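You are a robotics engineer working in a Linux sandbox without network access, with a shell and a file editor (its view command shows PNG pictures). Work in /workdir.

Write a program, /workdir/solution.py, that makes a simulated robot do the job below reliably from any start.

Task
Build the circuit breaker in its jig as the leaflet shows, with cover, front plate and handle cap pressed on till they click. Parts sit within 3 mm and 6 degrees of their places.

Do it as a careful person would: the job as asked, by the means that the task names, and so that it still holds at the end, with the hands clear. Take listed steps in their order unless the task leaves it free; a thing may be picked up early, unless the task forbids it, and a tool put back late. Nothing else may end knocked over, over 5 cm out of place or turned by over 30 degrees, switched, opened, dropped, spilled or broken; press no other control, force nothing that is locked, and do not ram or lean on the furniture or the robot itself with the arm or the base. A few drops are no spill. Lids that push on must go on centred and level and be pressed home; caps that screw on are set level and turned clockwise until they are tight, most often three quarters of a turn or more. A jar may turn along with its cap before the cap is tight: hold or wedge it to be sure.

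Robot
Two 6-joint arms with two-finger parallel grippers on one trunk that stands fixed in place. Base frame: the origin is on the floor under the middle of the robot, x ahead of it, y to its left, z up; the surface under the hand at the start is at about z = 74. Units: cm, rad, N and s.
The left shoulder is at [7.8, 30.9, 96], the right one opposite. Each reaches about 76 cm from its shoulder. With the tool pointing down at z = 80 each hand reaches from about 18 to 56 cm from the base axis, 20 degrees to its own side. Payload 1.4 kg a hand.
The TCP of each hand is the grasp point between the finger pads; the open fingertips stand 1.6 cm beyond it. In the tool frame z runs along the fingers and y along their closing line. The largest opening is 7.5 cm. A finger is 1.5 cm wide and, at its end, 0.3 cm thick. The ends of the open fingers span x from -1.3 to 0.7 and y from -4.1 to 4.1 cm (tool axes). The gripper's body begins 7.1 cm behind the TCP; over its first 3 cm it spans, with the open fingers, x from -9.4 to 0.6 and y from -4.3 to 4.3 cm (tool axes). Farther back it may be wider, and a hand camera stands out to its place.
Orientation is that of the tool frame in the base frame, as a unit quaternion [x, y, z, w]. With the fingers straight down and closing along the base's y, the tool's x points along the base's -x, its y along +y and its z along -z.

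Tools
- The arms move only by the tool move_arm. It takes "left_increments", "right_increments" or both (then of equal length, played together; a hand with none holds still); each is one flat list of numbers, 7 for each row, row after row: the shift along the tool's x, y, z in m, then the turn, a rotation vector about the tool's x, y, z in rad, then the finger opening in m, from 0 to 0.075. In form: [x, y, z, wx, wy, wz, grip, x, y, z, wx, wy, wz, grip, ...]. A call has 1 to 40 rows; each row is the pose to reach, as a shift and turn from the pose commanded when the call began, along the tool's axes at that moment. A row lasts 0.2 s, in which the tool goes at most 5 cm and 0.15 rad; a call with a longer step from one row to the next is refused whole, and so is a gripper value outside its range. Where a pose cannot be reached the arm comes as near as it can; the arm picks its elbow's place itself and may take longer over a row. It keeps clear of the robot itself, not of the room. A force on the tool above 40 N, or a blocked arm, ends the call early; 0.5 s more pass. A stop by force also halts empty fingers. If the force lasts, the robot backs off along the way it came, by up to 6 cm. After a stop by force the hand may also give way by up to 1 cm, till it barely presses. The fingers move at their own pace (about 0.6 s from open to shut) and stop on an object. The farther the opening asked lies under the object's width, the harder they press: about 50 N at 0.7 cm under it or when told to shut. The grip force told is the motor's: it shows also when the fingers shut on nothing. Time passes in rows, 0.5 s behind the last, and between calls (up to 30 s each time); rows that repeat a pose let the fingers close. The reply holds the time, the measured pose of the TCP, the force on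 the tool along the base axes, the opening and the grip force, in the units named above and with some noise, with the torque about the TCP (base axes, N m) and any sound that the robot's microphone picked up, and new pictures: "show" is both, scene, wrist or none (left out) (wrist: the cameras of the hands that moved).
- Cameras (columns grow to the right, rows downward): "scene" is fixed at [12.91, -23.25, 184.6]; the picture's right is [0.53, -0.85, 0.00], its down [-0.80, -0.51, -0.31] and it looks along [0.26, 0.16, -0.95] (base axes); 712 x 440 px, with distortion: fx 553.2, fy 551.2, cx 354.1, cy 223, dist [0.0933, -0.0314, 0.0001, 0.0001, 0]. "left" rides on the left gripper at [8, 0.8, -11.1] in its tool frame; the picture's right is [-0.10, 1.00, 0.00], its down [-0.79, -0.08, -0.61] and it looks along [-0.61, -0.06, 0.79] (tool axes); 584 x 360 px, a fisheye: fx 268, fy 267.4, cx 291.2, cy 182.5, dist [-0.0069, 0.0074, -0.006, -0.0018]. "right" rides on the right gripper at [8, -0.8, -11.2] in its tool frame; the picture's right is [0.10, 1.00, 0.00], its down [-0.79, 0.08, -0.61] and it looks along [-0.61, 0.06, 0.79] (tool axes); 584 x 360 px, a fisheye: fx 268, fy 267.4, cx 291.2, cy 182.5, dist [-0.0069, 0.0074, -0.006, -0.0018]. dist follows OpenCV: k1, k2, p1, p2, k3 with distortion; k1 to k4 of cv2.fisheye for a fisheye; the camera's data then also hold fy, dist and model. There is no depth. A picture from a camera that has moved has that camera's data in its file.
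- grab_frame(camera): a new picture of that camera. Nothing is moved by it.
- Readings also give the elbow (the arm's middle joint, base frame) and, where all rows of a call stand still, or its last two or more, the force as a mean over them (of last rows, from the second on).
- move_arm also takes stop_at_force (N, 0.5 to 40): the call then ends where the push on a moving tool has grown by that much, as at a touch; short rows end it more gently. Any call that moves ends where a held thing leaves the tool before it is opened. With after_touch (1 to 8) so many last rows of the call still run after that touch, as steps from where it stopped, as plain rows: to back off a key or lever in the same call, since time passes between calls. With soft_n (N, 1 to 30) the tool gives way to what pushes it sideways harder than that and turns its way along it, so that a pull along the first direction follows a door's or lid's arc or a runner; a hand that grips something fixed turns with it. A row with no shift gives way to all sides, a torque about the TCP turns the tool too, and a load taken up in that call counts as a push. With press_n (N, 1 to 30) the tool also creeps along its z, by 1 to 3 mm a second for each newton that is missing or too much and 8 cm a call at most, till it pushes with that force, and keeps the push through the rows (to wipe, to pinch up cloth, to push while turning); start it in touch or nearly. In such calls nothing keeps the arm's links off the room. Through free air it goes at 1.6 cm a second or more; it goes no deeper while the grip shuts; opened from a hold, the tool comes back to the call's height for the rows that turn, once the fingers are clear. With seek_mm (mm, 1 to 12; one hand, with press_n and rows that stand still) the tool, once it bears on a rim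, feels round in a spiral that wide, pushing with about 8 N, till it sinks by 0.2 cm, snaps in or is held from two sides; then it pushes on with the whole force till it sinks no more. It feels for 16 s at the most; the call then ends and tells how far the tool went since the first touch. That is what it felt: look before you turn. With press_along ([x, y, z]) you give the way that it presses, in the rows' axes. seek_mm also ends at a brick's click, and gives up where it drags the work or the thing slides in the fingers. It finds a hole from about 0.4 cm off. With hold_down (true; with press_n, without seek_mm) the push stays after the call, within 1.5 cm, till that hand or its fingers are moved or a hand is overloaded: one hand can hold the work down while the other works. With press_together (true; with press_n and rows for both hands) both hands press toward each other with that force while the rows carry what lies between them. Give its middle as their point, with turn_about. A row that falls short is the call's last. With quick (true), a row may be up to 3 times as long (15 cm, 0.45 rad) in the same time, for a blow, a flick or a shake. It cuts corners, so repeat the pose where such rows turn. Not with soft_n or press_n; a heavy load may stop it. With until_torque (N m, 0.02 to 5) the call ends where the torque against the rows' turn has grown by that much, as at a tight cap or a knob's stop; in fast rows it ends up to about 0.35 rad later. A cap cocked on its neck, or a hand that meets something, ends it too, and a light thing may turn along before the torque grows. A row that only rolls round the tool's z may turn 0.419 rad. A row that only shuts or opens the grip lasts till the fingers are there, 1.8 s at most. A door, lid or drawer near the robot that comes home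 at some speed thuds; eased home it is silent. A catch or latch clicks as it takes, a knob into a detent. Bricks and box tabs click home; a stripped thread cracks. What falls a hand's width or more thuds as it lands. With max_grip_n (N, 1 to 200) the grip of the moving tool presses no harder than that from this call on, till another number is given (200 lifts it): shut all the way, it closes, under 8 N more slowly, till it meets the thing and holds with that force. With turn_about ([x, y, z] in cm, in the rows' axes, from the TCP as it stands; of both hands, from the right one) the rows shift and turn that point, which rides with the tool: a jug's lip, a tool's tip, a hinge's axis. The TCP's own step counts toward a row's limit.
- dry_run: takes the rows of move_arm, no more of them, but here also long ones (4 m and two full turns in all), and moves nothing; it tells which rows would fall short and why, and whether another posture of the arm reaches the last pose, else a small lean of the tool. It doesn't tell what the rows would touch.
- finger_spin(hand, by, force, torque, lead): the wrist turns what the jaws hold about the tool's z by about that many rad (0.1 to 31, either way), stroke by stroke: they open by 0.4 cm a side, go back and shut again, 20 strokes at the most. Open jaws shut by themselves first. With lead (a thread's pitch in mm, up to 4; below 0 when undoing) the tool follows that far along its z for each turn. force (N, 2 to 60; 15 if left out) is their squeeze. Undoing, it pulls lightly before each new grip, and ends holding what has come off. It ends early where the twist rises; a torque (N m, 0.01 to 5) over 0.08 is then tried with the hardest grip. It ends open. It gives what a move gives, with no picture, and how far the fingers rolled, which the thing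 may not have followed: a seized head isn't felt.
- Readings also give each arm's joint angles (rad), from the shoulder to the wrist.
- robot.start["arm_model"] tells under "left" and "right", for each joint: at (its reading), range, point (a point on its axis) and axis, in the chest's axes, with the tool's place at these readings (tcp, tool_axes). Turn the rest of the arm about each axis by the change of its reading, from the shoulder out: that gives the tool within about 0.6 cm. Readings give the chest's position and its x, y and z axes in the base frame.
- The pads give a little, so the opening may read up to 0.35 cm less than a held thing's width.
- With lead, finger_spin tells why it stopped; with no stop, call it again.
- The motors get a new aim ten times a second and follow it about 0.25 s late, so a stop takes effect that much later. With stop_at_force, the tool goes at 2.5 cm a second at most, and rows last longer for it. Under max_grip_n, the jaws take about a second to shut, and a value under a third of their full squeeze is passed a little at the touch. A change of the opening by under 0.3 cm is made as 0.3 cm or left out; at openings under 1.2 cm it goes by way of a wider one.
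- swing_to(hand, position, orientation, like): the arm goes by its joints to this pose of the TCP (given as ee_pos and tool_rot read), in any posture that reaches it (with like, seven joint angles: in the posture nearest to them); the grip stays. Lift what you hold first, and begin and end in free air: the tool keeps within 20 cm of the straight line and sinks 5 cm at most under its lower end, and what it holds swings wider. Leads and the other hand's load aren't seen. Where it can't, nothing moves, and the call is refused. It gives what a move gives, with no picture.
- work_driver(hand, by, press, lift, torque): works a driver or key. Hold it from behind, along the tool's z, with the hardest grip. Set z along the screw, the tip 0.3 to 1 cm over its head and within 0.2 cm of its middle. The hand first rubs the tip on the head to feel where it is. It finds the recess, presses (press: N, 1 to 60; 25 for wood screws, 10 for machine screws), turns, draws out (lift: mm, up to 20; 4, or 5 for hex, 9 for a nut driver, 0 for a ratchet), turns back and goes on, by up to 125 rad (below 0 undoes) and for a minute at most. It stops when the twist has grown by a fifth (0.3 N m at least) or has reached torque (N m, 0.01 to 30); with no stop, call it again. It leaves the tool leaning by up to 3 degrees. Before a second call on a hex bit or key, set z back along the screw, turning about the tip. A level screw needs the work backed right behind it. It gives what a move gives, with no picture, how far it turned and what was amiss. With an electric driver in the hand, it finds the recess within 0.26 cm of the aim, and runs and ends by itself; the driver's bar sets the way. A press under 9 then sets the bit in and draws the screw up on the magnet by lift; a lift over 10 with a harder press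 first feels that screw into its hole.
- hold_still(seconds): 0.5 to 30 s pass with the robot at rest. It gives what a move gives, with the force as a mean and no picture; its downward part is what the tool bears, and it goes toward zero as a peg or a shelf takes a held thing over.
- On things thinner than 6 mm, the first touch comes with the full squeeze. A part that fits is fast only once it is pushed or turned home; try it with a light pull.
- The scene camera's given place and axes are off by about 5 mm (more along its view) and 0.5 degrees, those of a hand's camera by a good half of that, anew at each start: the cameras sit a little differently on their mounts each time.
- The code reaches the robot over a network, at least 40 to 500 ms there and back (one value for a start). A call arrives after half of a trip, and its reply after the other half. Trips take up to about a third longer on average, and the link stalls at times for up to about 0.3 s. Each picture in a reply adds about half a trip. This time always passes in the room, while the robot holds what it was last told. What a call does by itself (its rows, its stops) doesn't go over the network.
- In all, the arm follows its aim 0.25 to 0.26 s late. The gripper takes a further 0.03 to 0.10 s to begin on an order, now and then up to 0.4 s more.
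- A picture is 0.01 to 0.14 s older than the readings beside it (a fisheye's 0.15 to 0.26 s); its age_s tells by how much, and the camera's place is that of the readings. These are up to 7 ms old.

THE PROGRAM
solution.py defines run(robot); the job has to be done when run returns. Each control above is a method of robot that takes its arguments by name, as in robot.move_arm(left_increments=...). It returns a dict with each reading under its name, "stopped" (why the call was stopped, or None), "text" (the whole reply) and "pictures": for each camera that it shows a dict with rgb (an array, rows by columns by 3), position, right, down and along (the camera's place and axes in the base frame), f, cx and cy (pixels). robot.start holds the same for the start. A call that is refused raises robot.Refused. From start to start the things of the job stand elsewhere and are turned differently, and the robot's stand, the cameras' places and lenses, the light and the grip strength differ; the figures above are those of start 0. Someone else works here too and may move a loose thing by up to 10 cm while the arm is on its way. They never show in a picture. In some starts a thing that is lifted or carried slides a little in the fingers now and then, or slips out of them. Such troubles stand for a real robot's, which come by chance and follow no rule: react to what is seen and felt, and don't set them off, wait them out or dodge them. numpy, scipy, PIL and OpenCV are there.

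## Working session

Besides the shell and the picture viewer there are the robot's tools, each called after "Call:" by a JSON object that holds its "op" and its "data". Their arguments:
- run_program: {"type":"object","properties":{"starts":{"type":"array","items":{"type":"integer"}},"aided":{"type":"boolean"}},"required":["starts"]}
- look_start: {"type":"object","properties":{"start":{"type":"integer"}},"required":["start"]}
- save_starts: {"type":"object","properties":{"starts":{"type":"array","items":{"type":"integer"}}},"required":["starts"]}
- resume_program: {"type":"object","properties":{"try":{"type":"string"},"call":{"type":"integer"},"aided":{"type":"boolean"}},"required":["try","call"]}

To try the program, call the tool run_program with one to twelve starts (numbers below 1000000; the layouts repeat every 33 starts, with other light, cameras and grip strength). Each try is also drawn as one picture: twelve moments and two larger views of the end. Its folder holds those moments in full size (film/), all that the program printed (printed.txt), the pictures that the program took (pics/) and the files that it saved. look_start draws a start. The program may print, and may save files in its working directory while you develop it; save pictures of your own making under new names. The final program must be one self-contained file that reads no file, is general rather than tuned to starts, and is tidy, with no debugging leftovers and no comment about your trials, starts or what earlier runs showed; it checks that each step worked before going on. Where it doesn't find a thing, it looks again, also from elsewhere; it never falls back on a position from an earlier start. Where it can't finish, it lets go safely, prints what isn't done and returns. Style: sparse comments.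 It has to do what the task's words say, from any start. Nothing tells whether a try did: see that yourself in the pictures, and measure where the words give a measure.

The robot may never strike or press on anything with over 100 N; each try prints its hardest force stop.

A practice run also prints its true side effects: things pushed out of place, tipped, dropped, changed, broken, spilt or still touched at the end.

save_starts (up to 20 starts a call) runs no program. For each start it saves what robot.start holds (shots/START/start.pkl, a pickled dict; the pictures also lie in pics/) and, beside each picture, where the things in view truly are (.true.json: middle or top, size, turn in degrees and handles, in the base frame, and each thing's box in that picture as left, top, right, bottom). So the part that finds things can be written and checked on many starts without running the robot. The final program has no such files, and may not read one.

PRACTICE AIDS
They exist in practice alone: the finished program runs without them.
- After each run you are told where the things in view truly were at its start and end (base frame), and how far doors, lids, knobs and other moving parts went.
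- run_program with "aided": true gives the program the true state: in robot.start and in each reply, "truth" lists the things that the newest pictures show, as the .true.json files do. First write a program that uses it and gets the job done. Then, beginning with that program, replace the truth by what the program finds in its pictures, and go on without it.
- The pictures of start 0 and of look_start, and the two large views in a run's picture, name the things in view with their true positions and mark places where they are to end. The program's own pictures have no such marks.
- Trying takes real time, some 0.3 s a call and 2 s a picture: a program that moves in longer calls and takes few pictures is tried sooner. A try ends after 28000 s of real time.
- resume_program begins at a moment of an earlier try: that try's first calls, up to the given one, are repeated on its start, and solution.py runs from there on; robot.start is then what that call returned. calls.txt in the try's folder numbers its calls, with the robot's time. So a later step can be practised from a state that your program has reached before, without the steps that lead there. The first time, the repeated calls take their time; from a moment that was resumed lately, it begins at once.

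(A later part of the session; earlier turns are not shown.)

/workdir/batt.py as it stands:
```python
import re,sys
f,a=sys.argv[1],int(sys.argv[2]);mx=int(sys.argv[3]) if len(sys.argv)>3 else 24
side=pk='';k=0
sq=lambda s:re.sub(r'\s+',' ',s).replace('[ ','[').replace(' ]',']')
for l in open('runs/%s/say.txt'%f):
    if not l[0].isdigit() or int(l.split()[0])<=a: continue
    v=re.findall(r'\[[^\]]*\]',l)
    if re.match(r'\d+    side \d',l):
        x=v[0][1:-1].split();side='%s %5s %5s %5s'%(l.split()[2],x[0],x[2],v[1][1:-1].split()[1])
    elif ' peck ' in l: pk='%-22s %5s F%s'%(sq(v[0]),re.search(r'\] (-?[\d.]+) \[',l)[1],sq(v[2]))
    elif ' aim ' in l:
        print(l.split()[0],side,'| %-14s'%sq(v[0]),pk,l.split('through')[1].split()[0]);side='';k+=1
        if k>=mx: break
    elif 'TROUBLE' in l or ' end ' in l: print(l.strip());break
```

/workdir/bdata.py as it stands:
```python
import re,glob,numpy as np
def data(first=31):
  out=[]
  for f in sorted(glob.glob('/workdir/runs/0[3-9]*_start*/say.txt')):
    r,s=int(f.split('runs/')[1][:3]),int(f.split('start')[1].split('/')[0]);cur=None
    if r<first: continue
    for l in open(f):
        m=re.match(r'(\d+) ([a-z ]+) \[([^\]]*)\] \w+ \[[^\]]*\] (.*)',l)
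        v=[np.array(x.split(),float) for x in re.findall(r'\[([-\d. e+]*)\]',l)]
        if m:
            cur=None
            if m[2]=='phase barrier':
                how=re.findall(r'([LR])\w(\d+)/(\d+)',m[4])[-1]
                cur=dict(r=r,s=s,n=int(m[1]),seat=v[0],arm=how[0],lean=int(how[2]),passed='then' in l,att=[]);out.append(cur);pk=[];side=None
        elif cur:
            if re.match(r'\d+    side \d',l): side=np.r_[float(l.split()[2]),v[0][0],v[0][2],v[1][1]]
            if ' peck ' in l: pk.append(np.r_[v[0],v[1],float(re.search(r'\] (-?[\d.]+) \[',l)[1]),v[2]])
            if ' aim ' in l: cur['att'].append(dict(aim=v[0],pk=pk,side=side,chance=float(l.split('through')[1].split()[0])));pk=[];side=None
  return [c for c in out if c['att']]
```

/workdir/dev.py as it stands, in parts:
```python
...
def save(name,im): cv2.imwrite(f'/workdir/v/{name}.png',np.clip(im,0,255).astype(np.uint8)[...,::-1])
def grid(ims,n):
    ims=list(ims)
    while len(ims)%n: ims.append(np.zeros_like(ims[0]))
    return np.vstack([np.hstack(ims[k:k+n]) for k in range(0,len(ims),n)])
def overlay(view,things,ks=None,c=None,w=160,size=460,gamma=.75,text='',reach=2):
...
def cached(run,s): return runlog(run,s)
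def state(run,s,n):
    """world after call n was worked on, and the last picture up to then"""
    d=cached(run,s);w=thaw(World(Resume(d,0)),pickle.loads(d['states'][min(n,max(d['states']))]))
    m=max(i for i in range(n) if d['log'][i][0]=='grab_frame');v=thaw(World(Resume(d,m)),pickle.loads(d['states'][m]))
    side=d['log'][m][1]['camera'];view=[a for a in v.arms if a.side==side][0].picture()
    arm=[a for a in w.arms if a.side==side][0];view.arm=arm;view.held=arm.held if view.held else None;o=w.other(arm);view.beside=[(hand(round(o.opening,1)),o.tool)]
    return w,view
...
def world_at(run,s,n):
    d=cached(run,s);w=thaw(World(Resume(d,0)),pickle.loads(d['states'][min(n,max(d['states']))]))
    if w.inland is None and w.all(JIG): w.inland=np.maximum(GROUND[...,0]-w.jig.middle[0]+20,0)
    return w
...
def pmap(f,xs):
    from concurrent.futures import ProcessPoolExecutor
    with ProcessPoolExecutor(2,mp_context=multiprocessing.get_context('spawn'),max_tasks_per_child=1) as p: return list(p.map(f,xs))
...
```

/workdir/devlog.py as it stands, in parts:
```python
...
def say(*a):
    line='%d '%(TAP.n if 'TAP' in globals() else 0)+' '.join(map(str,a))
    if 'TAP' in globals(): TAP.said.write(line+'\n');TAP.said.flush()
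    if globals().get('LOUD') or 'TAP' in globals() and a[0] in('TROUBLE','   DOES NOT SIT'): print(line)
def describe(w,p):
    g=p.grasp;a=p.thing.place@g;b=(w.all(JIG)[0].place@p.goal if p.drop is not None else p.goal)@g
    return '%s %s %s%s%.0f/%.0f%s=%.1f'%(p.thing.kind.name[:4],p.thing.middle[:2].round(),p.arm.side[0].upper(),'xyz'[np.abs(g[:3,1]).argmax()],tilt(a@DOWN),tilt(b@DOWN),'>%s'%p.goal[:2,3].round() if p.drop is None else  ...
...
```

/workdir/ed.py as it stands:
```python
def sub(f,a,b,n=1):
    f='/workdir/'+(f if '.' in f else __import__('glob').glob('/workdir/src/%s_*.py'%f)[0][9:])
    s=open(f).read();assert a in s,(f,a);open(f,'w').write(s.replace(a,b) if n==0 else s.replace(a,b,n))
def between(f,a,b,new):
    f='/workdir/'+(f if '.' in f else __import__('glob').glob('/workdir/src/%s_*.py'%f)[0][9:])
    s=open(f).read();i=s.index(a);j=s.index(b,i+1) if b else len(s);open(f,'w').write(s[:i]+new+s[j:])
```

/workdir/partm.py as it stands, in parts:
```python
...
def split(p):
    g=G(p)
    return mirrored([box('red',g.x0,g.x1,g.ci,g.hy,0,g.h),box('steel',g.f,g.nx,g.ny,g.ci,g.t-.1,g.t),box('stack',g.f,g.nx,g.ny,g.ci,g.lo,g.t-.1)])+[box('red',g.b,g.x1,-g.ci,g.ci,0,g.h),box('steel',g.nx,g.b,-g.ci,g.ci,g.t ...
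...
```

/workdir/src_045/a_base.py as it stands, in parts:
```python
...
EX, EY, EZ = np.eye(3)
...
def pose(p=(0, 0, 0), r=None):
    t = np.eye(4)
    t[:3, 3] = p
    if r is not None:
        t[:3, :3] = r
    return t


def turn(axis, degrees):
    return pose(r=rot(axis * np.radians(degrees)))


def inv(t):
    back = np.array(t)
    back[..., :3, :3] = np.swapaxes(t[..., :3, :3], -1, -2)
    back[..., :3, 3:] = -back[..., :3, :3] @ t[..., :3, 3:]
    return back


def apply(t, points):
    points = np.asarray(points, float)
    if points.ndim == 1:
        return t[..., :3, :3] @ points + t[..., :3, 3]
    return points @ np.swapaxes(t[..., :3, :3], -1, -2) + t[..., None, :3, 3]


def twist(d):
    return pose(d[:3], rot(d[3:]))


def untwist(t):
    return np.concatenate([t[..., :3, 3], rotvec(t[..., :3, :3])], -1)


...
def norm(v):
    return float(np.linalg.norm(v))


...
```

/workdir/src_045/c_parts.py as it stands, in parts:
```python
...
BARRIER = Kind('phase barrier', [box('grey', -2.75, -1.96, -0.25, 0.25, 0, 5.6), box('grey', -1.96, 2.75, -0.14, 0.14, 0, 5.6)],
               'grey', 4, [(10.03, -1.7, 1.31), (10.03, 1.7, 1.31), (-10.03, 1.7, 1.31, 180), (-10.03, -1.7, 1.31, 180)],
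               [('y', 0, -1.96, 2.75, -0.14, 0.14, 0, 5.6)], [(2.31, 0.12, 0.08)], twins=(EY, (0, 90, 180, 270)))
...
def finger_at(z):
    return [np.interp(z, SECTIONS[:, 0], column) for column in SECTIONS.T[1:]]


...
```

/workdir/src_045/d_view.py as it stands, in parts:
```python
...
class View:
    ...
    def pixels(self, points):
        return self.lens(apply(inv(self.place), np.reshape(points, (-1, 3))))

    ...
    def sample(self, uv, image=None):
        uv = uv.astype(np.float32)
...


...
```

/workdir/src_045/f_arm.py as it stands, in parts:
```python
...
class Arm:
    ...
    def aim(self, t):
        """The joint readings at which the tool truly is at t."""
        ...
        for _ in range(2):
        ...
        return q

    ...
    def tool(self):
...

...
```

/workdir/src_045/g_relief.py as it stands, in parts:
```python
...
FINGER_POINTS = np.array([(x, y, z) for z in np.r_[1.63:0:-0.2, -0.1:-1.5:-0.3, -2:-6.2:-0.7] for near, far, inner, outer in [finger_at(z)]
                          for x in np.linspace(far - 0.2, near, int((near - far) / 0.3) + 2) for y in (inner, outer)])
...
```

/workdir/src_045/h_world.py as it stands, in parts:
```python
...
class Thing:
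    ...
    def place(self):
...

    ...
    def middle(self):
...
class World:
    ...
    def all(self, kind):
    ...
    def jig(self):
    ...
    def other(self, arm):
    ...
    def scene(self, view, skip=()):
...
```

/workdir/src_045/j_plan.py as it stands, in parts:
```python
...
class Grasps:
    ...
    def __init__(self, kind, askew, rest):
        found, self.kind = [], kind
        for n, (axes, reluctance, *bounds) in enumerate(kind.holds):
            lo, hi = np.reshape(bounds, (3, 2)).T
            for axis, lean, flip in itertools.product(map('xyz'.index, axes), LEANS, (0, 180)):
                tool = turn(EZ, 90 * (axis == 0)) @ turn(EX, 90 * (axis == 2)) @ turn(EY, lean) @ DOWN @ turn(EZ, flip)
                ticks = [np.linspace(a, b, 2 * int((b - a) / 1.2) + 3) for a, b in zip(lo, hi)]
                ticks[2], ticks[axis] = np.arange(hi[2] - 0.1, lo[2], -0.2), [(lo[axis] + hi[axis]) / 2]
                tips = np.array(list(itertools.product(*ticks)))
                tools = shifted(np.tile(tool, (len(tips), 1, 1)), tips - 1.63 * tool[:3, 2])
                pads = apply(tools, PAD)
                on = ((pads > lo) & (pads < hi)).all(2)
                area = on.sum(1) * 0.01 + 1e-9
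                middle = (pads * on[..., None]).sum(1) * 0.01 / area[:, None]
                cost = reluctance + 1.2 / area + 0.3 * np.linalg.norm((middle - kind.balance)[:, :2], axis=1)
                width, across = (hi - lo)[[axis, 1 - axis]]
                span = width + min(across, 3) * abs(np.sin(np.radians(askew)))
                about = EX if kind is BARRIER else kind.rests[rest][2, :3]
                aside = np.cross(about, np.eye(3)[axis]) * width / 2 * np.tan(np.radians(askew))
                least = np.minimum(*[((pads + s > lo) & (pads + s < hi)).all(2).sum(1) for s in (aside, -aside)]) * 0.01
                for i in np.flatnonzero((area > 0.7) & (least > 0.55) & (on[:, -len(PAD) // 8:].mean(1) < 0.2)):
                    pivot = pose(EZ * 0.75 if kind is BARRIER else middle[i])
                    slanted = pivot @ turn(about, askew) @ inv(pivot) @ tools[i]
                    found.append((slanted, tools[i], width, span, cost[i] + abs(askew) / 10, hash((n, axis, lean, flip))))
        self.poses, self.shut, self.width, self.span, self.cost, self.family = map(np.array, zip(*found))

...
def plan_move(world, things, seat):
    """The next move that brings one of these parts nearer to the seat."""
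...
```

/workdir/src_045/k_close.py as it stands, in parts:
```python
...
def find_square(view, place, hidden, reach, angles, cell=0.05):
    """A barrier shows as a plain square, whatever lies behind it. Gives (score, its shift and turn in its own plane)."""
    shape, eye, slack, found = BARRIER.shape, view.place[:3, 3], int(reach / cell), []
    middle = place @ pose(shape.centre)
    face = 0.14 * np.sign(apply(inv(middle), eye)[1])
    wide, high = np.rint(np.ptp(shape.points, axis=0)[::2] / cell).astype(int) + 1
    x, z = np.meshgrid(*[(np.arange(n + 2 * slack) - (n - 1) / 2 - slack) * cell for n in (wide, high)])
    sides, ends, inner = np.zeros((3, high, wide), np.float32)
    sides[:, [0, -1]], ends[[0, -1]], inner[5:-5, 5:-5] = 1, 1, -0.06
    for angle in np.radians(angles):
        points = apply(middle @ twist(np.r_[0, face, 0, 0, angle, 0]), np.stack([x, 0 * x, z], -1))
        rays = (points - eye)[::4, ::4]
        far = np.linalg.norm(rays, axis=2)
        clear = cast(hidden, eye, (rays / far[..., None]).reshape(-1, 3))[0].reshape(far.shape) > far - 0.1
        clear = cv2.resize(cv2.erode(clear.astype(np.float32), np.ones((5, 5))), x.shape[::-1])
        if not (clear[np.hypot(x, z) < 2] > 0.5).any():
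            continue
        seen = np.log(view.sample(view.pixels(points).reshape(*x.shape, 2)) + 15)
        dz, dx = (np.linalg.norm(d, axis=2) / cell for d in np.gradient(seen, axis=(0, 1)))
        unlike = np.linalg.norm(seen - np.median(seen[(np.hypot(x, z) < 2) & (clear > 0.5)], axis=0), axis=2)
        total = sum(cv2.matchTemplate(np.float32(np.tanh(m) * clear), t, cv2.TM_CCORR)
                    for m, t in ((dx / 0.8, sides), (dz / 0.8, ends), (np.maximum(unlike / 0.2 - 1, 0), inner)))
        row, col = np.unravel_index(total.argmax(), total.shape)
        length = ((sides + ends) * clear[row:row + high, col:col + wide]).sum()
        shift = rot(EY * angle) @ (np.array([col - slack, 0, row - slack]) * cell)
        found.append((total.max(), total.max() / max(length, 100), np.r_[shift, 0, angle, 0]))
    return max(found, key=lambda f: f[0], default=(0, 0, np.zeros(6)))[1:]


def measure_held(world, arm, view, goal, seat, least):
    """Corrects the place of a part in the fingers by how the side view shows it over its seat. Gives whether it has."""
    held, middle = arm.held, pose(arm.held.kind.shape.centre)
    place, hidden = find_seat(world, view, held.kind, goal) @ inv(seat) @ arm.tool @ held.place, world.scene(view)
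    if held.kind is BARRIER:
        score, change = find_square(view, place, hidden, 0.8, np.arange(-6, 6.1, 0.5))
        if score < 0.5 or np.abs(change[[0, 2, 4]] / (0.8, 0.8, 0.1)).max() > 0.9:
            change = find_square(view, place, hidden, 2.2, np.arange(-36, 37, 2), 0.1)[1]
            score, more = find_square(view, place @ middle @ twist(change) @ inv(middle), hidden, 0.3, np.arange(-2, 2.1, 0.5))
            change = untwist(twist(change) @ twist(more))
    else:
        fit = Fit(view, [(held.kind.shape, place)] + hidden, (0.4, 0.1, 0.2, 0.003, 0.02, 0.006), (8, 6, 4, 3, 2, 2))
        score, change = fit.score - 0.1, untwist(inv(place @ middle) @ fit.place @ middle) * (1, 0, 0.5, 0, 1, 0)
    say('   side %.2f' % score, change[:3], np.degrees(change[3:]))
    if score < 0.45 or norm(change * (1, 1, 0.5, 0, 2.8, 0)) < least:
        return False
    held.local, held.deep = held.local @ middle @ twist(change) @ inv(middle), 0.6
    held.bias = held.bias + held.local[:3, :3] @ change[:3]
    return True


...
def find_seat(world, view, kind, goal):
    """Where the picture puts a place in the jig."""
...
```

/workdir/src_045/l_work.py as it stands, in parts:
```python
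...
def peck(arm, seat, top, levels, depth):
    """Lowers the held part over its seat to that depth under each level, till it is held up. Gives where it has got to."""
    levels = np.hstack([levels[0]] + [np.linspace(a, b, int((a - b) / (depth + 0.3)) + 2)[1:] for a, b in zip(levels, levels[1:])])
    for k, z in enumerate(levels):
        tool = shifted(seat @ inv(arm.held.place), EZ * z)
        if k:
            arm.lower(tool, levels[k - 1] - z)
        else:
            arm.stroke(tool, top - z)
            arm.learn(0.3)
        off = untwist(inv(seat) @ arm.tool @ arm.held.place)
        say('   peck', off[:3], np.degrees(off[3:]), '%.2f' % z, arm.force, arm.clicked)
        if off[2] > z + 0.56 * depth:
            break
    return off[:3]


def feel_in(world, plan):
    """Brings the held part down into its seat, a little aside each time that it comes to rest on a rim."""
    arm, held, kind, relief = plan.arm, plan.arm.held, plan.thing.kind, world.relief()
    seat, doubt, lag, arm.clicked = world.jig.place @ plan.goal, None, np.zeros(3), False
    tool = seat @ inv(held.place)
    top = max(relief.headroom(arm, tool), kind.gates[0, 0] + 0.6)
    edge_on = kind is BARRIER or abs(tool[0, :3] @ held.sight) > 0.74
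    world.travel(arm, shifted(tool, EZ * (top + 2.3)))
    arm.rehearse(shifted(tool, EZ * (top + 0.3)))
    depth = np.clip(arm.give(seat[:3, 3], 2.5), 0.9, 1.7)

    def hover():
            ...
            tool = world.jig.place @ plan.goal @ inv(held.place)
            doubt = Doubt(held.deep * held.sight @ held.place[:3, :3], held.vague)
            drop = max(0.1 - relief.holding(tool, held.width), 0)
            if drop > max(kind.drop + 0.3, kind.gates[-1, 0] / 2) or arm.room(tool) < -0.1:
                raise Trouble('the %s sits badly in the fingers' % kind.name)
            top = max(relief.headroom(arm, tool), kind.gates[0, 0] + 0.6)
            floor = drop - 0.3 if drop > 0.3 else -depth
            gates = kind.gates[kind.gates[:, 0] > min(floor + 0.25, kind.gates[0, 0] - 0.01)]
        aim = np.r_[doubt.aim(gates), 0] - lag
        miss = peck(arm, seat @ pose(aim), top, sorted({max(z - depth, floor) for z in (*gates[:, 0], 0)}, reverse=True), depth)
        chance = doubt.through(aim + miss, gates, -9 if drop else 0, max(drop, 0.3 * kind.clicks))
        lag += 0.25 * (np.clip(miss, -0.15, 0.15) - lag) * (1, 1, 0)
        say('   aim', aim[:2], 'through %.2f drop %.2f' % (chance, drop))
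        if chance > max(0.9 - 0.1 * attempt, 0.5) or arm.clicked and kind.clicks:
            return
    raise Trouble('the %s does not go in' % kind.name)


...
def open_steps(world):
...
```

```bash
cd /workdir && grep -n "HEARD" runs/045_start184/say.txt | grep -v "snap\|click" | cut -c1-200; python3 - <<'E'
from ed import *
sub('k',"""            change = find_square(view, place, hidden, 2.2, np.arange(-36, 37, 2), 0.1)[1]
            score, more = find_square(view, place @ middle @ twist(change) @ inv(middle), hidden, 0.3, np.arange(-2, 2.1, 0.5))
            change = untwist(twist(change) @ twist(more))
""","""            change = find_square(view, place, hidden, 3.5, np.arange(-44, 46, 2), 0.1)[1]
            score, more = find_square(view, place @ middle @ twist(change) @ inv(middle), hidden, 0.3, np.arange(-2, 2.1, 0.5))
            ways = twist(change) @ twist(more) @ np.array([turn(EY, a) for a in (0, 90, -90)])
            pad = apply(inv(held.place @ middle), EZ * 0.8)
            change = untwist(min(ways, key=lambda way: norm(apply(way, pad) - pad) + 1.5 * norm(untwist(way)[3:])))
""")
E
./py <<'E'
import dev;from dev import *
ims=[]
for s,n in ((184,441),(184,449),(184,519),(184,529),(184,533),(184,541),(184,550),(184,627)):
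    d=cached(45,s)
    while d['log'][n-1][0]!='grab_frame': n-=1
    w,v=state(45,s,n);a=w.other(v.arm);goal=BARRIER.seats[0]
    t=time.time();measure_held(w,a,v,goal,w.jig.place@goal,0);print(time.time()-t)
    ims.append(overlay(v,[(BARRIER.shape,a.tool@a.held.place)]+w.scene(v),[0],None,170,400,text='%d:%d'%(s,n)))
save('sb',grid(ims,4))
E
```

```text
726:657    HEARD None stopped in row 6 (left hand): the held thing left the tool; the commanded pose is now the measured one
1323:1258    HEARD None stopped in row 1 (right hand): the force on the tool passed its limit at 40 N (the readings are from after the stop); the commanded pose is now the measured one
0    jig 0.84 609 [0.07 0.25 0.03] [ 0.08 -0.05  0.22]
0    side 0.57 [-1.63  0.   -2.34] [ 0.  44.5  0. ]
0.5698001384735107
0    jig 0.76 738 [0.07 0.22 0.16] [ 0.19 -0.32  0.35]
0    side 0.50 [2.91 0.   2.21] [  0.  -53.5   0. ]
0.5213108062744141
0    jig 0.76 726 [0.1  0.11 0.11] [ 0.12 -0.21  0.08]
0    side 0.72 [-3.06  0.   -1.66] [ 0. 76.  0.]
0.5341949462890625
0    jig 0.74 608 [0.05 0.24 0.04] [ 0.13 -0.16  0.13]
0    side 0.32 [ 1.69  0.   -3.31] [0.  3.5 0. ]
0.5491271018981934
0    jig 0.83 610 [0.04 0.23 0.05] [ 0.1  -0.15  0.14]
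0    side 0.33 [ 0.01  0.   -3.07] [ 0. 54.  0.]
0.4633908271789551
0    jig 0.83 601 [0.03 0.22 0.06] [ 0.13 -0.17  0.15]
0    side 0.34 [ 3.93  0.   -0.95] [  0. -40.   0.]
0.5602943897247314
0    jig 0.85 613 [0.08 0.21 0.05] [ 0.08 -0.11  0.08]
0    side 0.33 [ 2.43  0.   -1.97] [  0. -39.   0.]
0.5381200313568115
0    jig 0.86 616 [0.12 0.1  0.03] [0.11 0.04 0.04]
0    side 0.33 [ 1.58  0.   -2.94] [  0.  -37.5   0. ]
0.5293049812316895
```

View /workdir/v/sb.png

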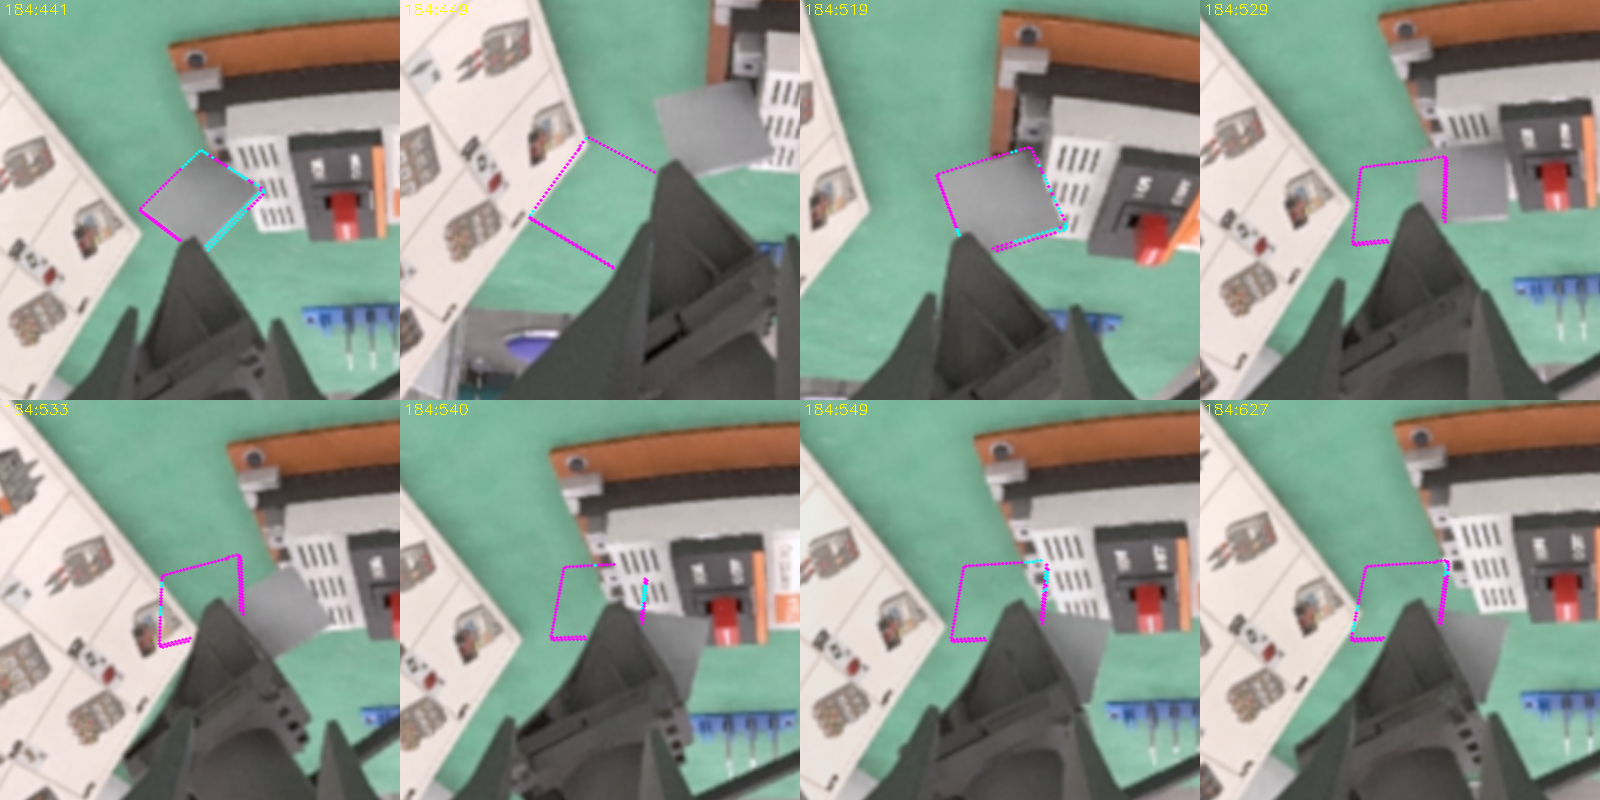

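```bash
cd /workdir && python3 - <<'E'
from ed import *
sub('bdata.py',"""            if ' peck ' in l:""","""            if ' grip ' in l: cur['grip']=float(l.split()[2])
            if ' peck ' in l:""")
E
./py <<'E'
import dev;from dev import *;dev.LOUD=False
from bdata import data
D=[c for c in data() if 'grip' in c]
for name,sel in (('L far',lambda c:c['arm']=='L' and c['seat'][0]>0),('R far',lambda c:c['arm']=='R' and c['seat'][0]>0),('L near',lambda c:c['arm']=='L' and c['seat'][0]<0),('R near',lambda c:c['arm']=='R' and c['seat'][0]<0)):
    for lo,hi in ((0,.22),(.22,.33),(.33,1)):
        C=[c for c in D if sel(c) and lo<c['grip']<=hi]
        if C:
            rotn=[abs(a['side'][3]) for c in C for a in c['att'][1:4] if a['side'] is not None]
            r0=[abs(c['att'][0]['side'][3]) for c in C if c['att'][0]['side'] is not None]
            print(name,lo,len(C),'att',sorted(len(c['att']) for c in C)[-8:],'first %.2f'%np.mean([len(c['att'])==1 for c in C]),'rot0 %.1f later %.1f'%(np.median(r0),np.median(rotn) if rotn else -1))
for s,n in ((184,434),(186,709),(189,534),(191,386),(184,680),(184,699)):
    w=world_at(45,s,n);a=[a for a in w.arms if a.held][0];g=inv(a.held.place)
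    print(s,n,a.opening,'tip',apply(g,EZ*1.63),'z',g[:3,2],'x',g[:3,0])
print([(z,finger_at(z)) for z in (1.6,1,0,-1,-2,-3)])
E
sed -n '/^def finger_at/,/^PALM/p' src/*.py
```

```text
L far 0 1 att [1] first 1.00 rot0 1.5 later -1.0
L far 0.22 10 att [1, 1, 1, 1, 1, 2, 4, 24] first 0.70 rot0 1.2 later 1.0
L far 0.33 35 att [5, 5, 9, 11, 24, 24, 24, 24] first 0.43 rot0 0.5 later 1.0
R far 0 2 att [2, 3] first 0.00 rot0 1.0 later 0.5
R far 0.22 8 att [1, 1, 1, 1, 1, 1, 1, 3] first 0.88 rot0 0.8 later 2.5
R far 0.33 31 att [2, 2, 2, 2, 2, 3, 3, 3] first 0.74 rot0 0.5 later 1.0
L near 0 52 att [4, 4, 7, 8, 13, 13, 24, 24] first 0.62 rot0 1.0 later 1.0
L near 0.22 23 att [2, 2, 2, 3, 3, 3, 3, 10] first 0.57 rot0 0.5 later 1.0
L near 0.33 3 att [2, 2, 2] first 0.00 rot0 nan later -1.0
R near 0 4 att [1, 2, 2, 9] first 0.25 rot0 1.0 later 1.5
R near 0.22 3 att [3, 3, 4] first 0.00 rot0 3.0 later 0.5
R near 0.33 2 att [4, 24] first 0.00 rot0 0.8 later 1.0
184 434 0.37 tip [-0.85  0.    3.43] z [ 0.5   0.   -0.87] x [-0.87  0.   -0.5 ]
186 709 0.39 tip [-0.75  0.    3.61] z [ 0.64  0.   -0.76] x [-0.76  0.   -0.64]
189 534 0.38 tip [-0.73  0.    3.59] z [ 0.64  0.   -0.77] x [-0.77  0.   -0.64]
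191 386 0.28 tip [-0.26  0.    3.67] z [ 0.57  0.   -0.82] x [-0.82  0.   -0.57]
184 680 0.28 tip [-0.22  0.    3.81] z [ 0.57  0.   -0.82] x [-0.82  0.   -0.57]
184 699 0.39 tip [-1.29  0.    3.78] z [ 0.34  0.   -0.94] x [-0.94  0.   -0.34]
[(1.6, [np.float64(0.6294642857142857), np.float64(-0.49504464285714267), np.float64(0.00026785714285713913), np.float64(0.31468749999999995)]), (1, [np.float64(0.61875), np.float64(-0.9959374999999999), np.float64(0.005625), np.float64(0.4084375)]), (0, [np.float64(0.6008928571428571), np.float64(-1.8307589285714285), np.float64(0.01455357142857143), np.float64(0.5646875)]), (-1, [np.float64(0.5824271844660194), np.float64(-2.6656310679611646), np.float64(0.04271844660194171), np.float64(0.8284951456310681)]), (-2, [np.float64(0.563009708737864), np.float64(-3.5005825242718442), np.float64(0.10097087378640773), np.float64(1.2605339805825242)]), (-3, [np.float64(0.5435922330097087), np.float64(-4.3355339805825235), np.float64(0.15922330097087378), np.float64(1.6925728155339805)])]
def finger_at(z):
    return [np.interp(z, SECTIONS[:, 0], column) for column in SECTIONS.T[1:]]


def finger_solids(opening, paint):
    rings = [[(x, opening / 2 + y, s[0]) for x in s[1:3] for y in s[3:]] for s in SECTIONS]
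    return mirrored([(paint, np.array(a + b)) for a, b in zip(rings, rings[1:])])


PALM = [box('finger', -9.4, 0.8, -5, 5, -10, -6.1), box('finger', -7.6, -1.2, -3.2, 3.2, -26, -10)]
numpy/_core/fromnumeric.py:3860: RuntimeWarning: Mean of empty slice.
  return _methods._mean(a, axis=axis, dtype=dtype,
numpy/_core/_methods.py:144: RuntimeWarning: invalid value encountered in scalar divide
  ret = ret.dtype.type(ret / rcount)
```

```bash
cd /workdir && python3 - <<'E'
from ed import *
sub('j',"""                width, across = (hi - lo)[[axis, 1 - axis]]
""","""                if kind is BARRIER:  # fingers that reach over the thick spine hold only that, and it pivots
                    faces = apply(tools, FINGER_POINTS[FINGER_POINTS[:, 1] < 0.11])
                    cost += 1.5 * ((faces[..., 0] < lo[0] + 0.25) & (faces[..., 2] < hi[2] + 0.25)).any(1)
                width, across = (hi - lo)[[axis, 1 - axis]]
""")
E
cat > bplan.py <<'E'
import dev;from dev import *;dev.LOUD=False
def f(s):
    out=[]
    for l in open('runs/045_start%d/say.txt'%s):
        m=re.match(r'(\d+) phase barrier \[([^\]]*)\] (.*)',l)
        if m and len(out)<4:
            n=int(m[1]);w=world_at(45,s,n)
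            if any(a.held for a in w.arms): continue
            kind,seat=open_steps(w)[0];p=plan_move(w,[t for t in w.all(kind) if t.host is not w.jig],seat)
            out.append('%d %s => %s %s'%(s,m[3][14:],describe(w,p)[14:],apply((p.onward or p).grasp,EZ*1.63)[::2]))
    return out
if __name__=='__main__':
    for o in pmap(f,[178,185,186,187,188,189,190,192]): print('\n'.join(o[:3]))
E
./py < /dev/null; cat py; python3 bplan.py; awk '$1>=1253 && $1<=1260' runs/045_start184/say.txt | cut -c1-150
```

```text
#!/bin/bash
cd /workdir; export OMP_NUM_THREADS=1 OPENBLAS_NUM_THREADS=1; cat > q_tmp$$.py; (echo "from dev import *"; cat q_tmp$$.py) > q_$$.py; rm q_tmp$$.py; python q_$$.py "$@"; mv q_$$.py /tmp/last_q.py
178  Ly45/45>[38.  7.]=8.9 then phas [51. 28.] Ry40/40=0.0 =>  Ly45/45>[38.  7.]=10.4 then phas [51. 28.] Ry40/40=0.0 [-1.37  4.3 ]
178  Ly45/45>[30.  0.]=10.3 then phas [54. 28.] Ry45/45=0.0 =>  Ly45/45>[30.  0.]=11.8 then phas [54. 28.] Ry45/45=0.0 [-1.37  4.9 ]
178  Ly20/20=2.1 =>  Ly20/20=2.1 [-0.19  3.5 ]
185  Ly45/45=6.2 =>  Ly45/45=7.4 [0.4 5.1]
185  Ly40/40=3.9 =>  Ly40/40=5.1 [0.4 4.7]
185  Ly10/10=0.7 =>  Ly0/0=0.8 [0.98 3.5 ]
186  Ry45/45=6.3 =>  Ry45/45=7.8 [-0.78  4.9 ]
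186  Ly40/40=5.8 =>  Ly40/40=7.3 [-0.78  3.7 ]
186  Ly10/10=0.7 =>  Ly10/10=0.8 [0.4 3.5]
187  Ly50/50>[38.  7.]=8.3 then phas [46. 29.] Ry40/40=0.0 =>  Ly50/50>[38.  7.]=9.3 then phas [46. 29.] Ry40/40=0.0 [-0.19  5.1 ]
187  Ly45/45=6.1 =>  Ly45/45=7.4 [0.4 5.1]
187  Ly10/10=0.7 =>  Ly10/10=0.8 [0.4 3.5]
188  Ry40/40=3.8 =>  Ry40/40=4.7 [0.4 4.7]
188  Ly35/35=3.2 =>  Ly35/35=3.4 [0.4 4.1]
188  Ly0/0=0.6 =>  Ly0/0=0.7 [0.98 3.5 ]
189  Ly40/40=5.6 =>  Ly45/45=6.3 [0.4 5.1]
189  Ly35/35=3.9 =>  Ly40/40=4.3 [0.4 4.7]
189  Ly0/0=0.6 =>  Ly0/0=0.8 [0.98 3.5 ]
190  Ly35/35=3.1 =>  Ly35/35=3.6 [0.4 4.1]
190  Ly30/30=2.2 =>  Ly30/30=2.4 [0.4 3.7]
190  Ly0/0=0.6 =>  Ly0/0=0.8 [0.98 3.5 ]
192  Ry45/45=6.2 =>  Ry45/45=7.7 [-0.78  4.9 ]
192  Ly40/40=5.7 =>  Ly45/45=7.0 [0.4 5.1]
192  Ly10/10=0.7 =>  Ly10/10=0.8 [0.4 3.5]
1253    astray phase barrier 1.32 [ 31.12 -22.14  74.46] [-0.03  0.99 -0.1 ] | 1.32 [ 31.12 -22.14  74.46] [-0.03 -0.99  0.1 ] | 1.32 [ 31.12 -22.14  
1253    spine [-1.5  1.5 -1.  -1.5]
1253 phase barrier [-10.03  -1.7    1.31] phas [ 31. -22.] Rx6/90>[38.  0.]=8.4 then phas [ 31. -22.] Ly93/20=0.0
1255    rehearsed [-0.15 -0.01  0.18]
1256    at [-0.14  0.06 -0.24] [-0.19  0.13 -0.14] [ 0.4 -0.3  5.6]
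1258    HEARD None stopped in row 1 (right hand): the force on the tool passed its limit at 40 N (the readings are from after the stop); the commanded
1259    grip 0.00 of 5.50
1260 TROUBLE the fingers missed the phase barrier
```

```bash
cd /workdir && cp src_045/j_plan.py src/j_plan.py && python3 - <<'E'
from ed import *
sub('k',"""        if not (clear[np.hypot(x, z) < 2] > 0.5).any():
            continue
        seen = np.log(view.sample(view.pixels(points).reshape(*x.shape, 2)) + 15)
""","""        seen = np.log(view.sample(view.pixels(points).reshape(*x.shape, 2)) + 15)
        grey = (np.hypot(x, z) < max(reach, 2)) & (clear > 0.5) & (np.ptp(seen, axis=2) < 0.25)
        if not grey.any():
            continue
""")
sub('k',"np.median(seen[(np.hypot(x, z) < 2) & (clear > 0.5)], axis=0)","np.median(seen[grey], axis=0)")
E
cat > bside.py <<'E'
import dev;from dev import *;dev.LOUD=False
def f(s):
    out=[];said=[]
    dev.say=lambda *a:said.append(a)
    for l in open('runs/045_start%d/say.txt'%s):
        m=re.match(r'\d+ ([a-z ]+) \[([^\]]*)\] \w+ \[',l)
        if m: kind=m[1];p=np.array(m[2].split(),float)
        if re.match(r'\d+    side \d',l) and kind=='phase barrier' and len(out)<14:
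            n=int(l.split()[0]);w,v=state(45,s,n);a=w.other(v.arm);goal=min(BARRIER.seats,key=lambda t:norm(t[:3,3]-p))
            if not a.held: continue
            place,hidden=find_seat(w,v,BARRIER,goal)@inv(w.jig.place@goal)@a.tool@a.held.place,w.scene(v)
            s1,c1=find_square(v,place,hidden,0.8,np.arange(-6,6.1,0.5))
            rng=np.random.default_rng(n);middle=pose(BARRIER.shape.centre);e=np.r_[rng.uniform(-2.3,2.3),0,rng.uniform(0,2.3),0,rng.uniform(-.7,.7),0]
            p2=place@middle@twist(e)@inv(middle)
            s2,c2=find_square(v,p2,hidden,3.5,np.arange(-44,46,2),0.1)
            err=untwist(inv(twist(c1))@twist(e)@twist(c2))
            out.append((s,n,float(l.split()[2]),s1,s2,norm(err[:3]),np.degrees(err[4])))
    return out
if __name__=='__main__':
    R=np.array(sum(pmap(f,[178,184,185,186,187,188,189,190,191,192]),[]))
    print(len(R),np.percentile(R[:,3]-R[:,2],[0,5,50,95]));print(R[(R[:,5]>0.4)|(R[:,3]<R[:,2]-0.1)])
E
python3 bside.py
```

```text
97 [-0.55 -0.53 -0.    0.01]
[[184.   441.     0.38   0.16   0.6    1.95  45.27]
 [184.   445.     0.27  -0.16   0.55   3.45 -10.27]
 [184.   449.     0.43  -0.12   0.39   7.53  63.73]
 [184.   452.     0.42  -0.09   0.39   7.54  62.85]
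 [184.   456.     0.42  -0.11   0.71   3.5   -5.66]
 [184.   459.     0.41  -0.14   0.35   4.26 -46.53]
 [184.   462.     0.41  -0.11   0.42   4.44 -45.29]
 [184.   466.     0.41  -0.13   0.74   3.42  -7.47]
 [184.   469.     0.37  -0.11   0.51   3.43 -14.2 ]
 [184.   472.     0.37  -0.1    0.56   3.32   1.61]
 [184.   476.     0.41  -0.1    0.75   3.58  82.11]
 [184.   479.     0.41  -0.13   0.66   3.55 -15.77]
 [184.   482.     0.4   -0.13   0.36   3.71   3.43]
 [184.   486.     0.4   -0.11   0.47   5.36 -47.99]
 [186.   716.     0.71   0.71   0.46   5.93 -25.99]]
```

```bash
cd /workdir && python3 - <<'E'
from ed import *
sub('l','''    """Lowers the held part over its seat to that depth under each level, till it is held up. Gives where it has got to."""
    levels = np.hstack([levels[0]] + [np.linspace(a, b, int((a - b) / (depth + 0.3)) + 2)[1:] for a, b in zip(levels, levels[1:])])
''','''    """Lowers the held part over its seat from level to level, till it is held up. Gives where it has got to each time."""
    levels = np.hstack([levels[0]] + [np.linspace(a, b, int((a - b) / (depth + 0.3)) + 2)[1:] for a, b in zip(levels, levels[1:])])
    stops = []
''')
sub('l','''        if off[2] > z + 0.56 * depth:
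            break
    return off[:3]
''','''        stops.append(off[:3])
        if off[2] > z + 0.56 * depth:
            break
    return stops
''')
sub('l','''        aim = np.r_[doubt.aim(gates), 0] - lag
        miss = peck(arm, seat @ pose(aim), top, sorted({max(z - depth, floor) for z in (*gates[:, 0], 0)}, reverse=True), depth)
''','''        aim, levels = np.r_[doubt.aim(gates), 0] - lag, sorted({max(z - depth, floor) for z in (*gates[:, 0], 0)}, reverse=True)
        if kind is BARRIER:  # it gives in the fingers: what tells is where it was before the touch, and whether it got far
            stops = peck(arm, seat @ pose(aim), top, [gates[0, 0] + 0.25] + levels, depth)
            miss, blocked = np.r_[stops[0][:2], gates[0, 0] * (stops[-1][2] > 1)], blocked + (len(stops) == 1)
            if blocked > 2:
                break
        else:
            miss = peck(arm, seat @ pose(aim), top, levels, depth)[-1]
''')
sub('l',"seat, doubt, lag, arm.clicked = world.jig.place @ plan.goal, None, np.zeros(3), False","seat, doubt, lag, blocked, arm.clicked = world.jig.place @ plan.goal, None, np.zeros(3), 0, False")
E
grep -n "toggle mechanism \[" runs/045_start186/say.txt | cut -c1-120; python3 batt.py 045_start186 $(grep "toggle mechanism \[-" runs/045_start186/say.txt | head -1 | cut -d' ' -f1) 24 | cut -c1-100; grep -h "spli \[ *7[0-9]" -A14 runs/045_start178/say.txt | cut -c1-140 | head -30
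```

```text
278:278    examine toggle mechanism [11.53 10.1 ]
279:278 toggle mechanism [-0.28  0.    1.31] togg [42. 16.] Ly30/30=2.6
369:339 toggle mechanism [-0.28  0.    1.31] togg [48.  6.] Ry20/20d0.0=1.7
294 0.68  0.05  0.12 -0.05 | [-0. -0.]      [0.25 -0.27 3.46]       2.20 F[3. -4.3 6.1] 0.00
296  | [-0.04 0.04]   [0.14 -0.19 3.75]       2.98 F[0. -0.1 0.6] 0.00
298  | [-0.1 0.11]    [0.07 -0.16 2.97]       2.20 F[0.9 0.1 -0.1] 0.00
299  | [-0.1 0.13]    [0.06 -0.16 3.73]       2.98 F[0.5 -0.7 -1.] 0.00
302  | [-0.1 0.14]    [0.07 -0.01 3.06]       2.20 F[0.5 -0.7 -0.4] 0.00
303  | [-0.07 0.12]   [0.04 -0.08 3.76]       2.98 F[1.6 0. 0.3] 0.00
304  | [-0.06 0.16]   [-0.02 -0.09 3.71]      2.98 F[0.8 -0.2 -0.4] 0.00
306  | [-0.04 0.28]   [0.08 -0.13 3.79]       2.98 F[0.7 0.7 -0.2] 0.00
307  | [-0.09 0.02]   [0. -0.12 3.86]         2.98 F[0. -1.1 -0.1] 0.00
308  | [-0.08 0.3]    [-0.02 -0.01 3.76]      2.98 F[0.6 -0.9 0.2] 0.00
310  | [-0.06 0.24]   [-0.07 -0.09 3.78]      2.98 F[-0.1 0. -0.1] 0.00
311  | [-0.04 0.04]   [0.04 -0.14 3.76]       2.98 F[0.7 0.3 -0.8] 0.00
312  | [-0.05 0.26]   [-0.05 0.01 3.84]       2.98 F[0.5 -0.9 0.] 0.00
314  | [-0.03 0.11]   [-0.05 0.02 3.79]       2.98 F[2.2 -2.6 0.1] 0.00
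315  | [-0.02 0.05]   [-0.04 0.01 3.75]       2.98 F[-0.4 -0.8 -0.3] 0.00
316  | [-0.02 -0.05]  [0.01 -0.08 3.76]       2.98 F[0.4 -0.2 -0.1] 0.00
319  | [-0.03 0.24]   [0.02 -0.1 2.94]        2.20 F[0.5 -1.4 0.4] 0.00
320  | [-0.03 0.26]   [-0.07 0.04 3.74]       2.98 F[0.4 -1. -0.7] 0.00
321  | [-0.02 0.04]   [-0.01 -0.06 3.8]       2.98 F[0.6 0.6 -0.7] 0.00
324  | [-0.02 0.24]   [0.06 -0.1 3.03]        2.20 F[0.7 0. -0.7] 0.00
325  | [-0.04 0.26]   [0.08 -0.12 3.7]        2.98 F[0.7 -0.6 -0.3] 0.00
327  | [-0.06 0.27]   [0.03 -0.15 3.01]       2.20 F[1. -1. -0.2] 0.00
329  | [-0.02 0.05]   [-0.07 -0.07 3.76]      2.98 F[0.3 -0.7 0.5] 0.00
330  | [-0.04 0.29]   [0.01 0.01 3.83]        2.98 F[0.6 -0.9 0.] 0.00
168 splitter pack [68.82 18.35 74.  ] spli [79. 17.] Lx61/61>[69. 18.]=30.0
171    rehearsed [ 0.09 -0.28 -0.02]
172    at [-0.07  0.15 -0.03] [-0.04  0.28  0.15] [-2.8  0.5  1.6]
173    grip 2.52 of 0.60
174    held 0.28 [-0.  0. -0.] [0. 0. 0.] bias -0.07
176    rehearsed [-0.2   0.06 -0.32]
177    still 0.73 of 0.73
178    down [-0.05 -0.07 -0.21] [-2.1  0.7  2.7]
181 MARK 0
191    astray splitter pack 1.63 [69.11 17.75 75.97] [0. 0. 1.] | 1.40 [69.2  17.82 75.98] [-0.  0. -1.] | 0.86 [69.19 17.82 75.97] [0. 0. 1
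191 splitter pack [41. 11. 74.] spli [69. 18.] Ly50/50>[41. 11.]=9.6
194    rehearsed [ 0.31 -0.11  0.83]
195    rehearsed [ 0.14 -0.12 -0.02]
196    sight 0.62+0.84 [ 0.24 -0.55  0.03] -1.0
196    solved [-0.   -0.   -0.01] [0.05 0.03 0.  ]
```

```bash
cd /workdir && ls && ls runs | tail -15 && wc -l src/*.py && diff -r src src_045 | head -150
```

```text
an1.py
ba.py
batt.py
bdata.py
bplan.py
brief.py
bside.py
bstat.py
build.sh
cal37.pkl
crops.py
dev.py
devlog.py
e1.py
ed.py
fake.py
final.py
fit2.py
fit3.py
fit4.py
fit5.py
fit6.py
fit7.py
fit_finger.pkl
fitfinger.py
fitpart.py
fk2.py
fkfit.py
fuse1.py
fuse2.py
geo.py
jigm.py
old
only.py
only2.py
p1.py
p2.py
p3.py
partm.py
pics
py
redo.py
runs
shots
shrink.py
sight.pkl
slam0.py
solution.py
src
src_016
src_017
src_018
src_020
src_021
src_023
src_025
src_026
src_028
src_029
src_038
src_041
src_045
start0
stat_end.py
stat_sight.py
stats1.py
stock
strays.py
stress.py
stress2.py
swell.pkl
t1.py
t10.py
t11.py
t12.py
t13.py
t14.py
t15.py
t16.py
t17.py
t18.py
t19.py
t2.py
t20.py
t21.py
t22.py
t23.py
t24.py
t25.py
t26.py
t27.py
t28.pkl
t28.py
t29.pkl
t29.py
t3.py
t30.pkl
t30.py
t31.py
t31.txt
t4.py
t40.py
t41.py
t42.py
t43.py
t44.py
t45.py
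t46.py
t47.py
t48.py
t49.py
t5.py
t50.pkl
t50.py
t51.py
t6.py
t60.pkl
t60.py
t61.py
t7.py
t8.py
t9.py
tidy.py
tidy_038.py
tidy_044.py
tones.py
v
x1.py
x2.py
x3.py
x4.py
x5.py
x6.py
xlib.py
044_start179
044_start180
044_start181
044_start182
044_start183
045_start178
045_start184
045_start185
045_start186
045_start187
045_start188
045_start189
045_start190
045_start191
045_start192
   106 src/a_base.py
   124 src/b_shape.py
   159 src/c_parts.py
   200 src/d_view.py
    81 src/e_chain.py
   200 src/f_arm.py
    84 src/g_relief.py
   177 src/h_world.py
   334 src/i_find.py
   408 src/j_plan.py
   455 src/k_close.py
   431 src/l_work.py
  2759 total
diff -r src/k_close.py src_045/k_close.py
328,330c328
<         seen = np.log(view.sample(view.pixels(points).reshape(*x.shape, 2)) + 15)
<         grey = (np.hypot(x, z) < max(reach, 2)) & (clear > 0.5) & (np.ptp(seen, axis=2) < 0.25)
<         if not grey.any():
---
>         if not (clear[np.hypot(x, z) < 2] > 0.5).any():
331a330
>         seen = np.log(view.sample(view.pixels(points).reshape(*x.shape, 2)) + 15)
333c332
<         unlike = np.linalg.norm(seen - np.median(seen[grey], axis=0), axis=2)
---
>         unlike = np.linalg.norm(seen - np.median(seen[(np.hypot(x, z) < 2) & (clear > 0.5)], axis=0), axis=2)
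350c349
<             change = find_square(view, place, hidden, 3.5, np.arange(-44, 46, 2), 0.1)[1]
---
>             change = find_square(view, place, hidden, 2.2, np.arange(-36, 37, 2), 0.1)[1]
352,354c351
<             ways = twist(change) @ twist(more) @ np.array([turn(EY, a) for a in (0, 90, -90)])
<             pad = apply(inv(held.place @ middle), EZ * 0.8)
<             change = untwist(min(ways, key=lambda way: norm(apply(way, pad) - pad) + 1.5 * norm(untwist(way)[3:])))
---
>             change = untwist(twist(change) @ twist(more))
diff -r src/l_work.py src_045/l_work.py
176c176
<     """Lowers the held part over its seat from level to level, till it is held up. Gives where it has got to each time."""
---
>     """Lowers the held part over its seat to that depth under each level, till it is held up. Gives where it has got to."""
178d177
<     stops = []
188d186
<         stops.append(off[:3])
191c189
<     return stops
---
>     return off[:3]
197c195
<     seat, doubt, lag, blocked, arm.clicked = world.jig.place @ plan.goal, None, np.zeros(3), 0, False
---
>     seat, doubt, lag, arm.clicked = world.jig.place @ plan.goal, None, np.zeros(3), False
231,238c229,230
<         aim, levels = np.r_[doubt.aim(gates), 0] - lag, sorted({max(z - depth, floor) for z in (*gates[:, 0], 0)}, reverse=True)
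<         if kind is BARRIER:  # it gives in the fingers: what tells is where it was before the touch, and whether it got far
<             stops = peck(arm, seat @ pose(aim), top, [gates[0, 0] + 0.25] + levels, depth)
<             miss, blocked = np.r_[stops[0][:2], gates[0, 0] * (stops[-1][2] > 1)], blocked + (len(stops) == 1)
<             if blocked > 2:
<                 break
<         else:
<             miss = peck(arm, seat @ pose(aim), top, levels, depth)[-1]
---
>         aim = np.r_[doubt.aim(gates), 0] - lag
>         miss = peck(arm, seat @ pose(aim), top, sorted({max(z - depth, floor) for z in (*gates[:, 0], 0)}, reverse=True), depth)
```

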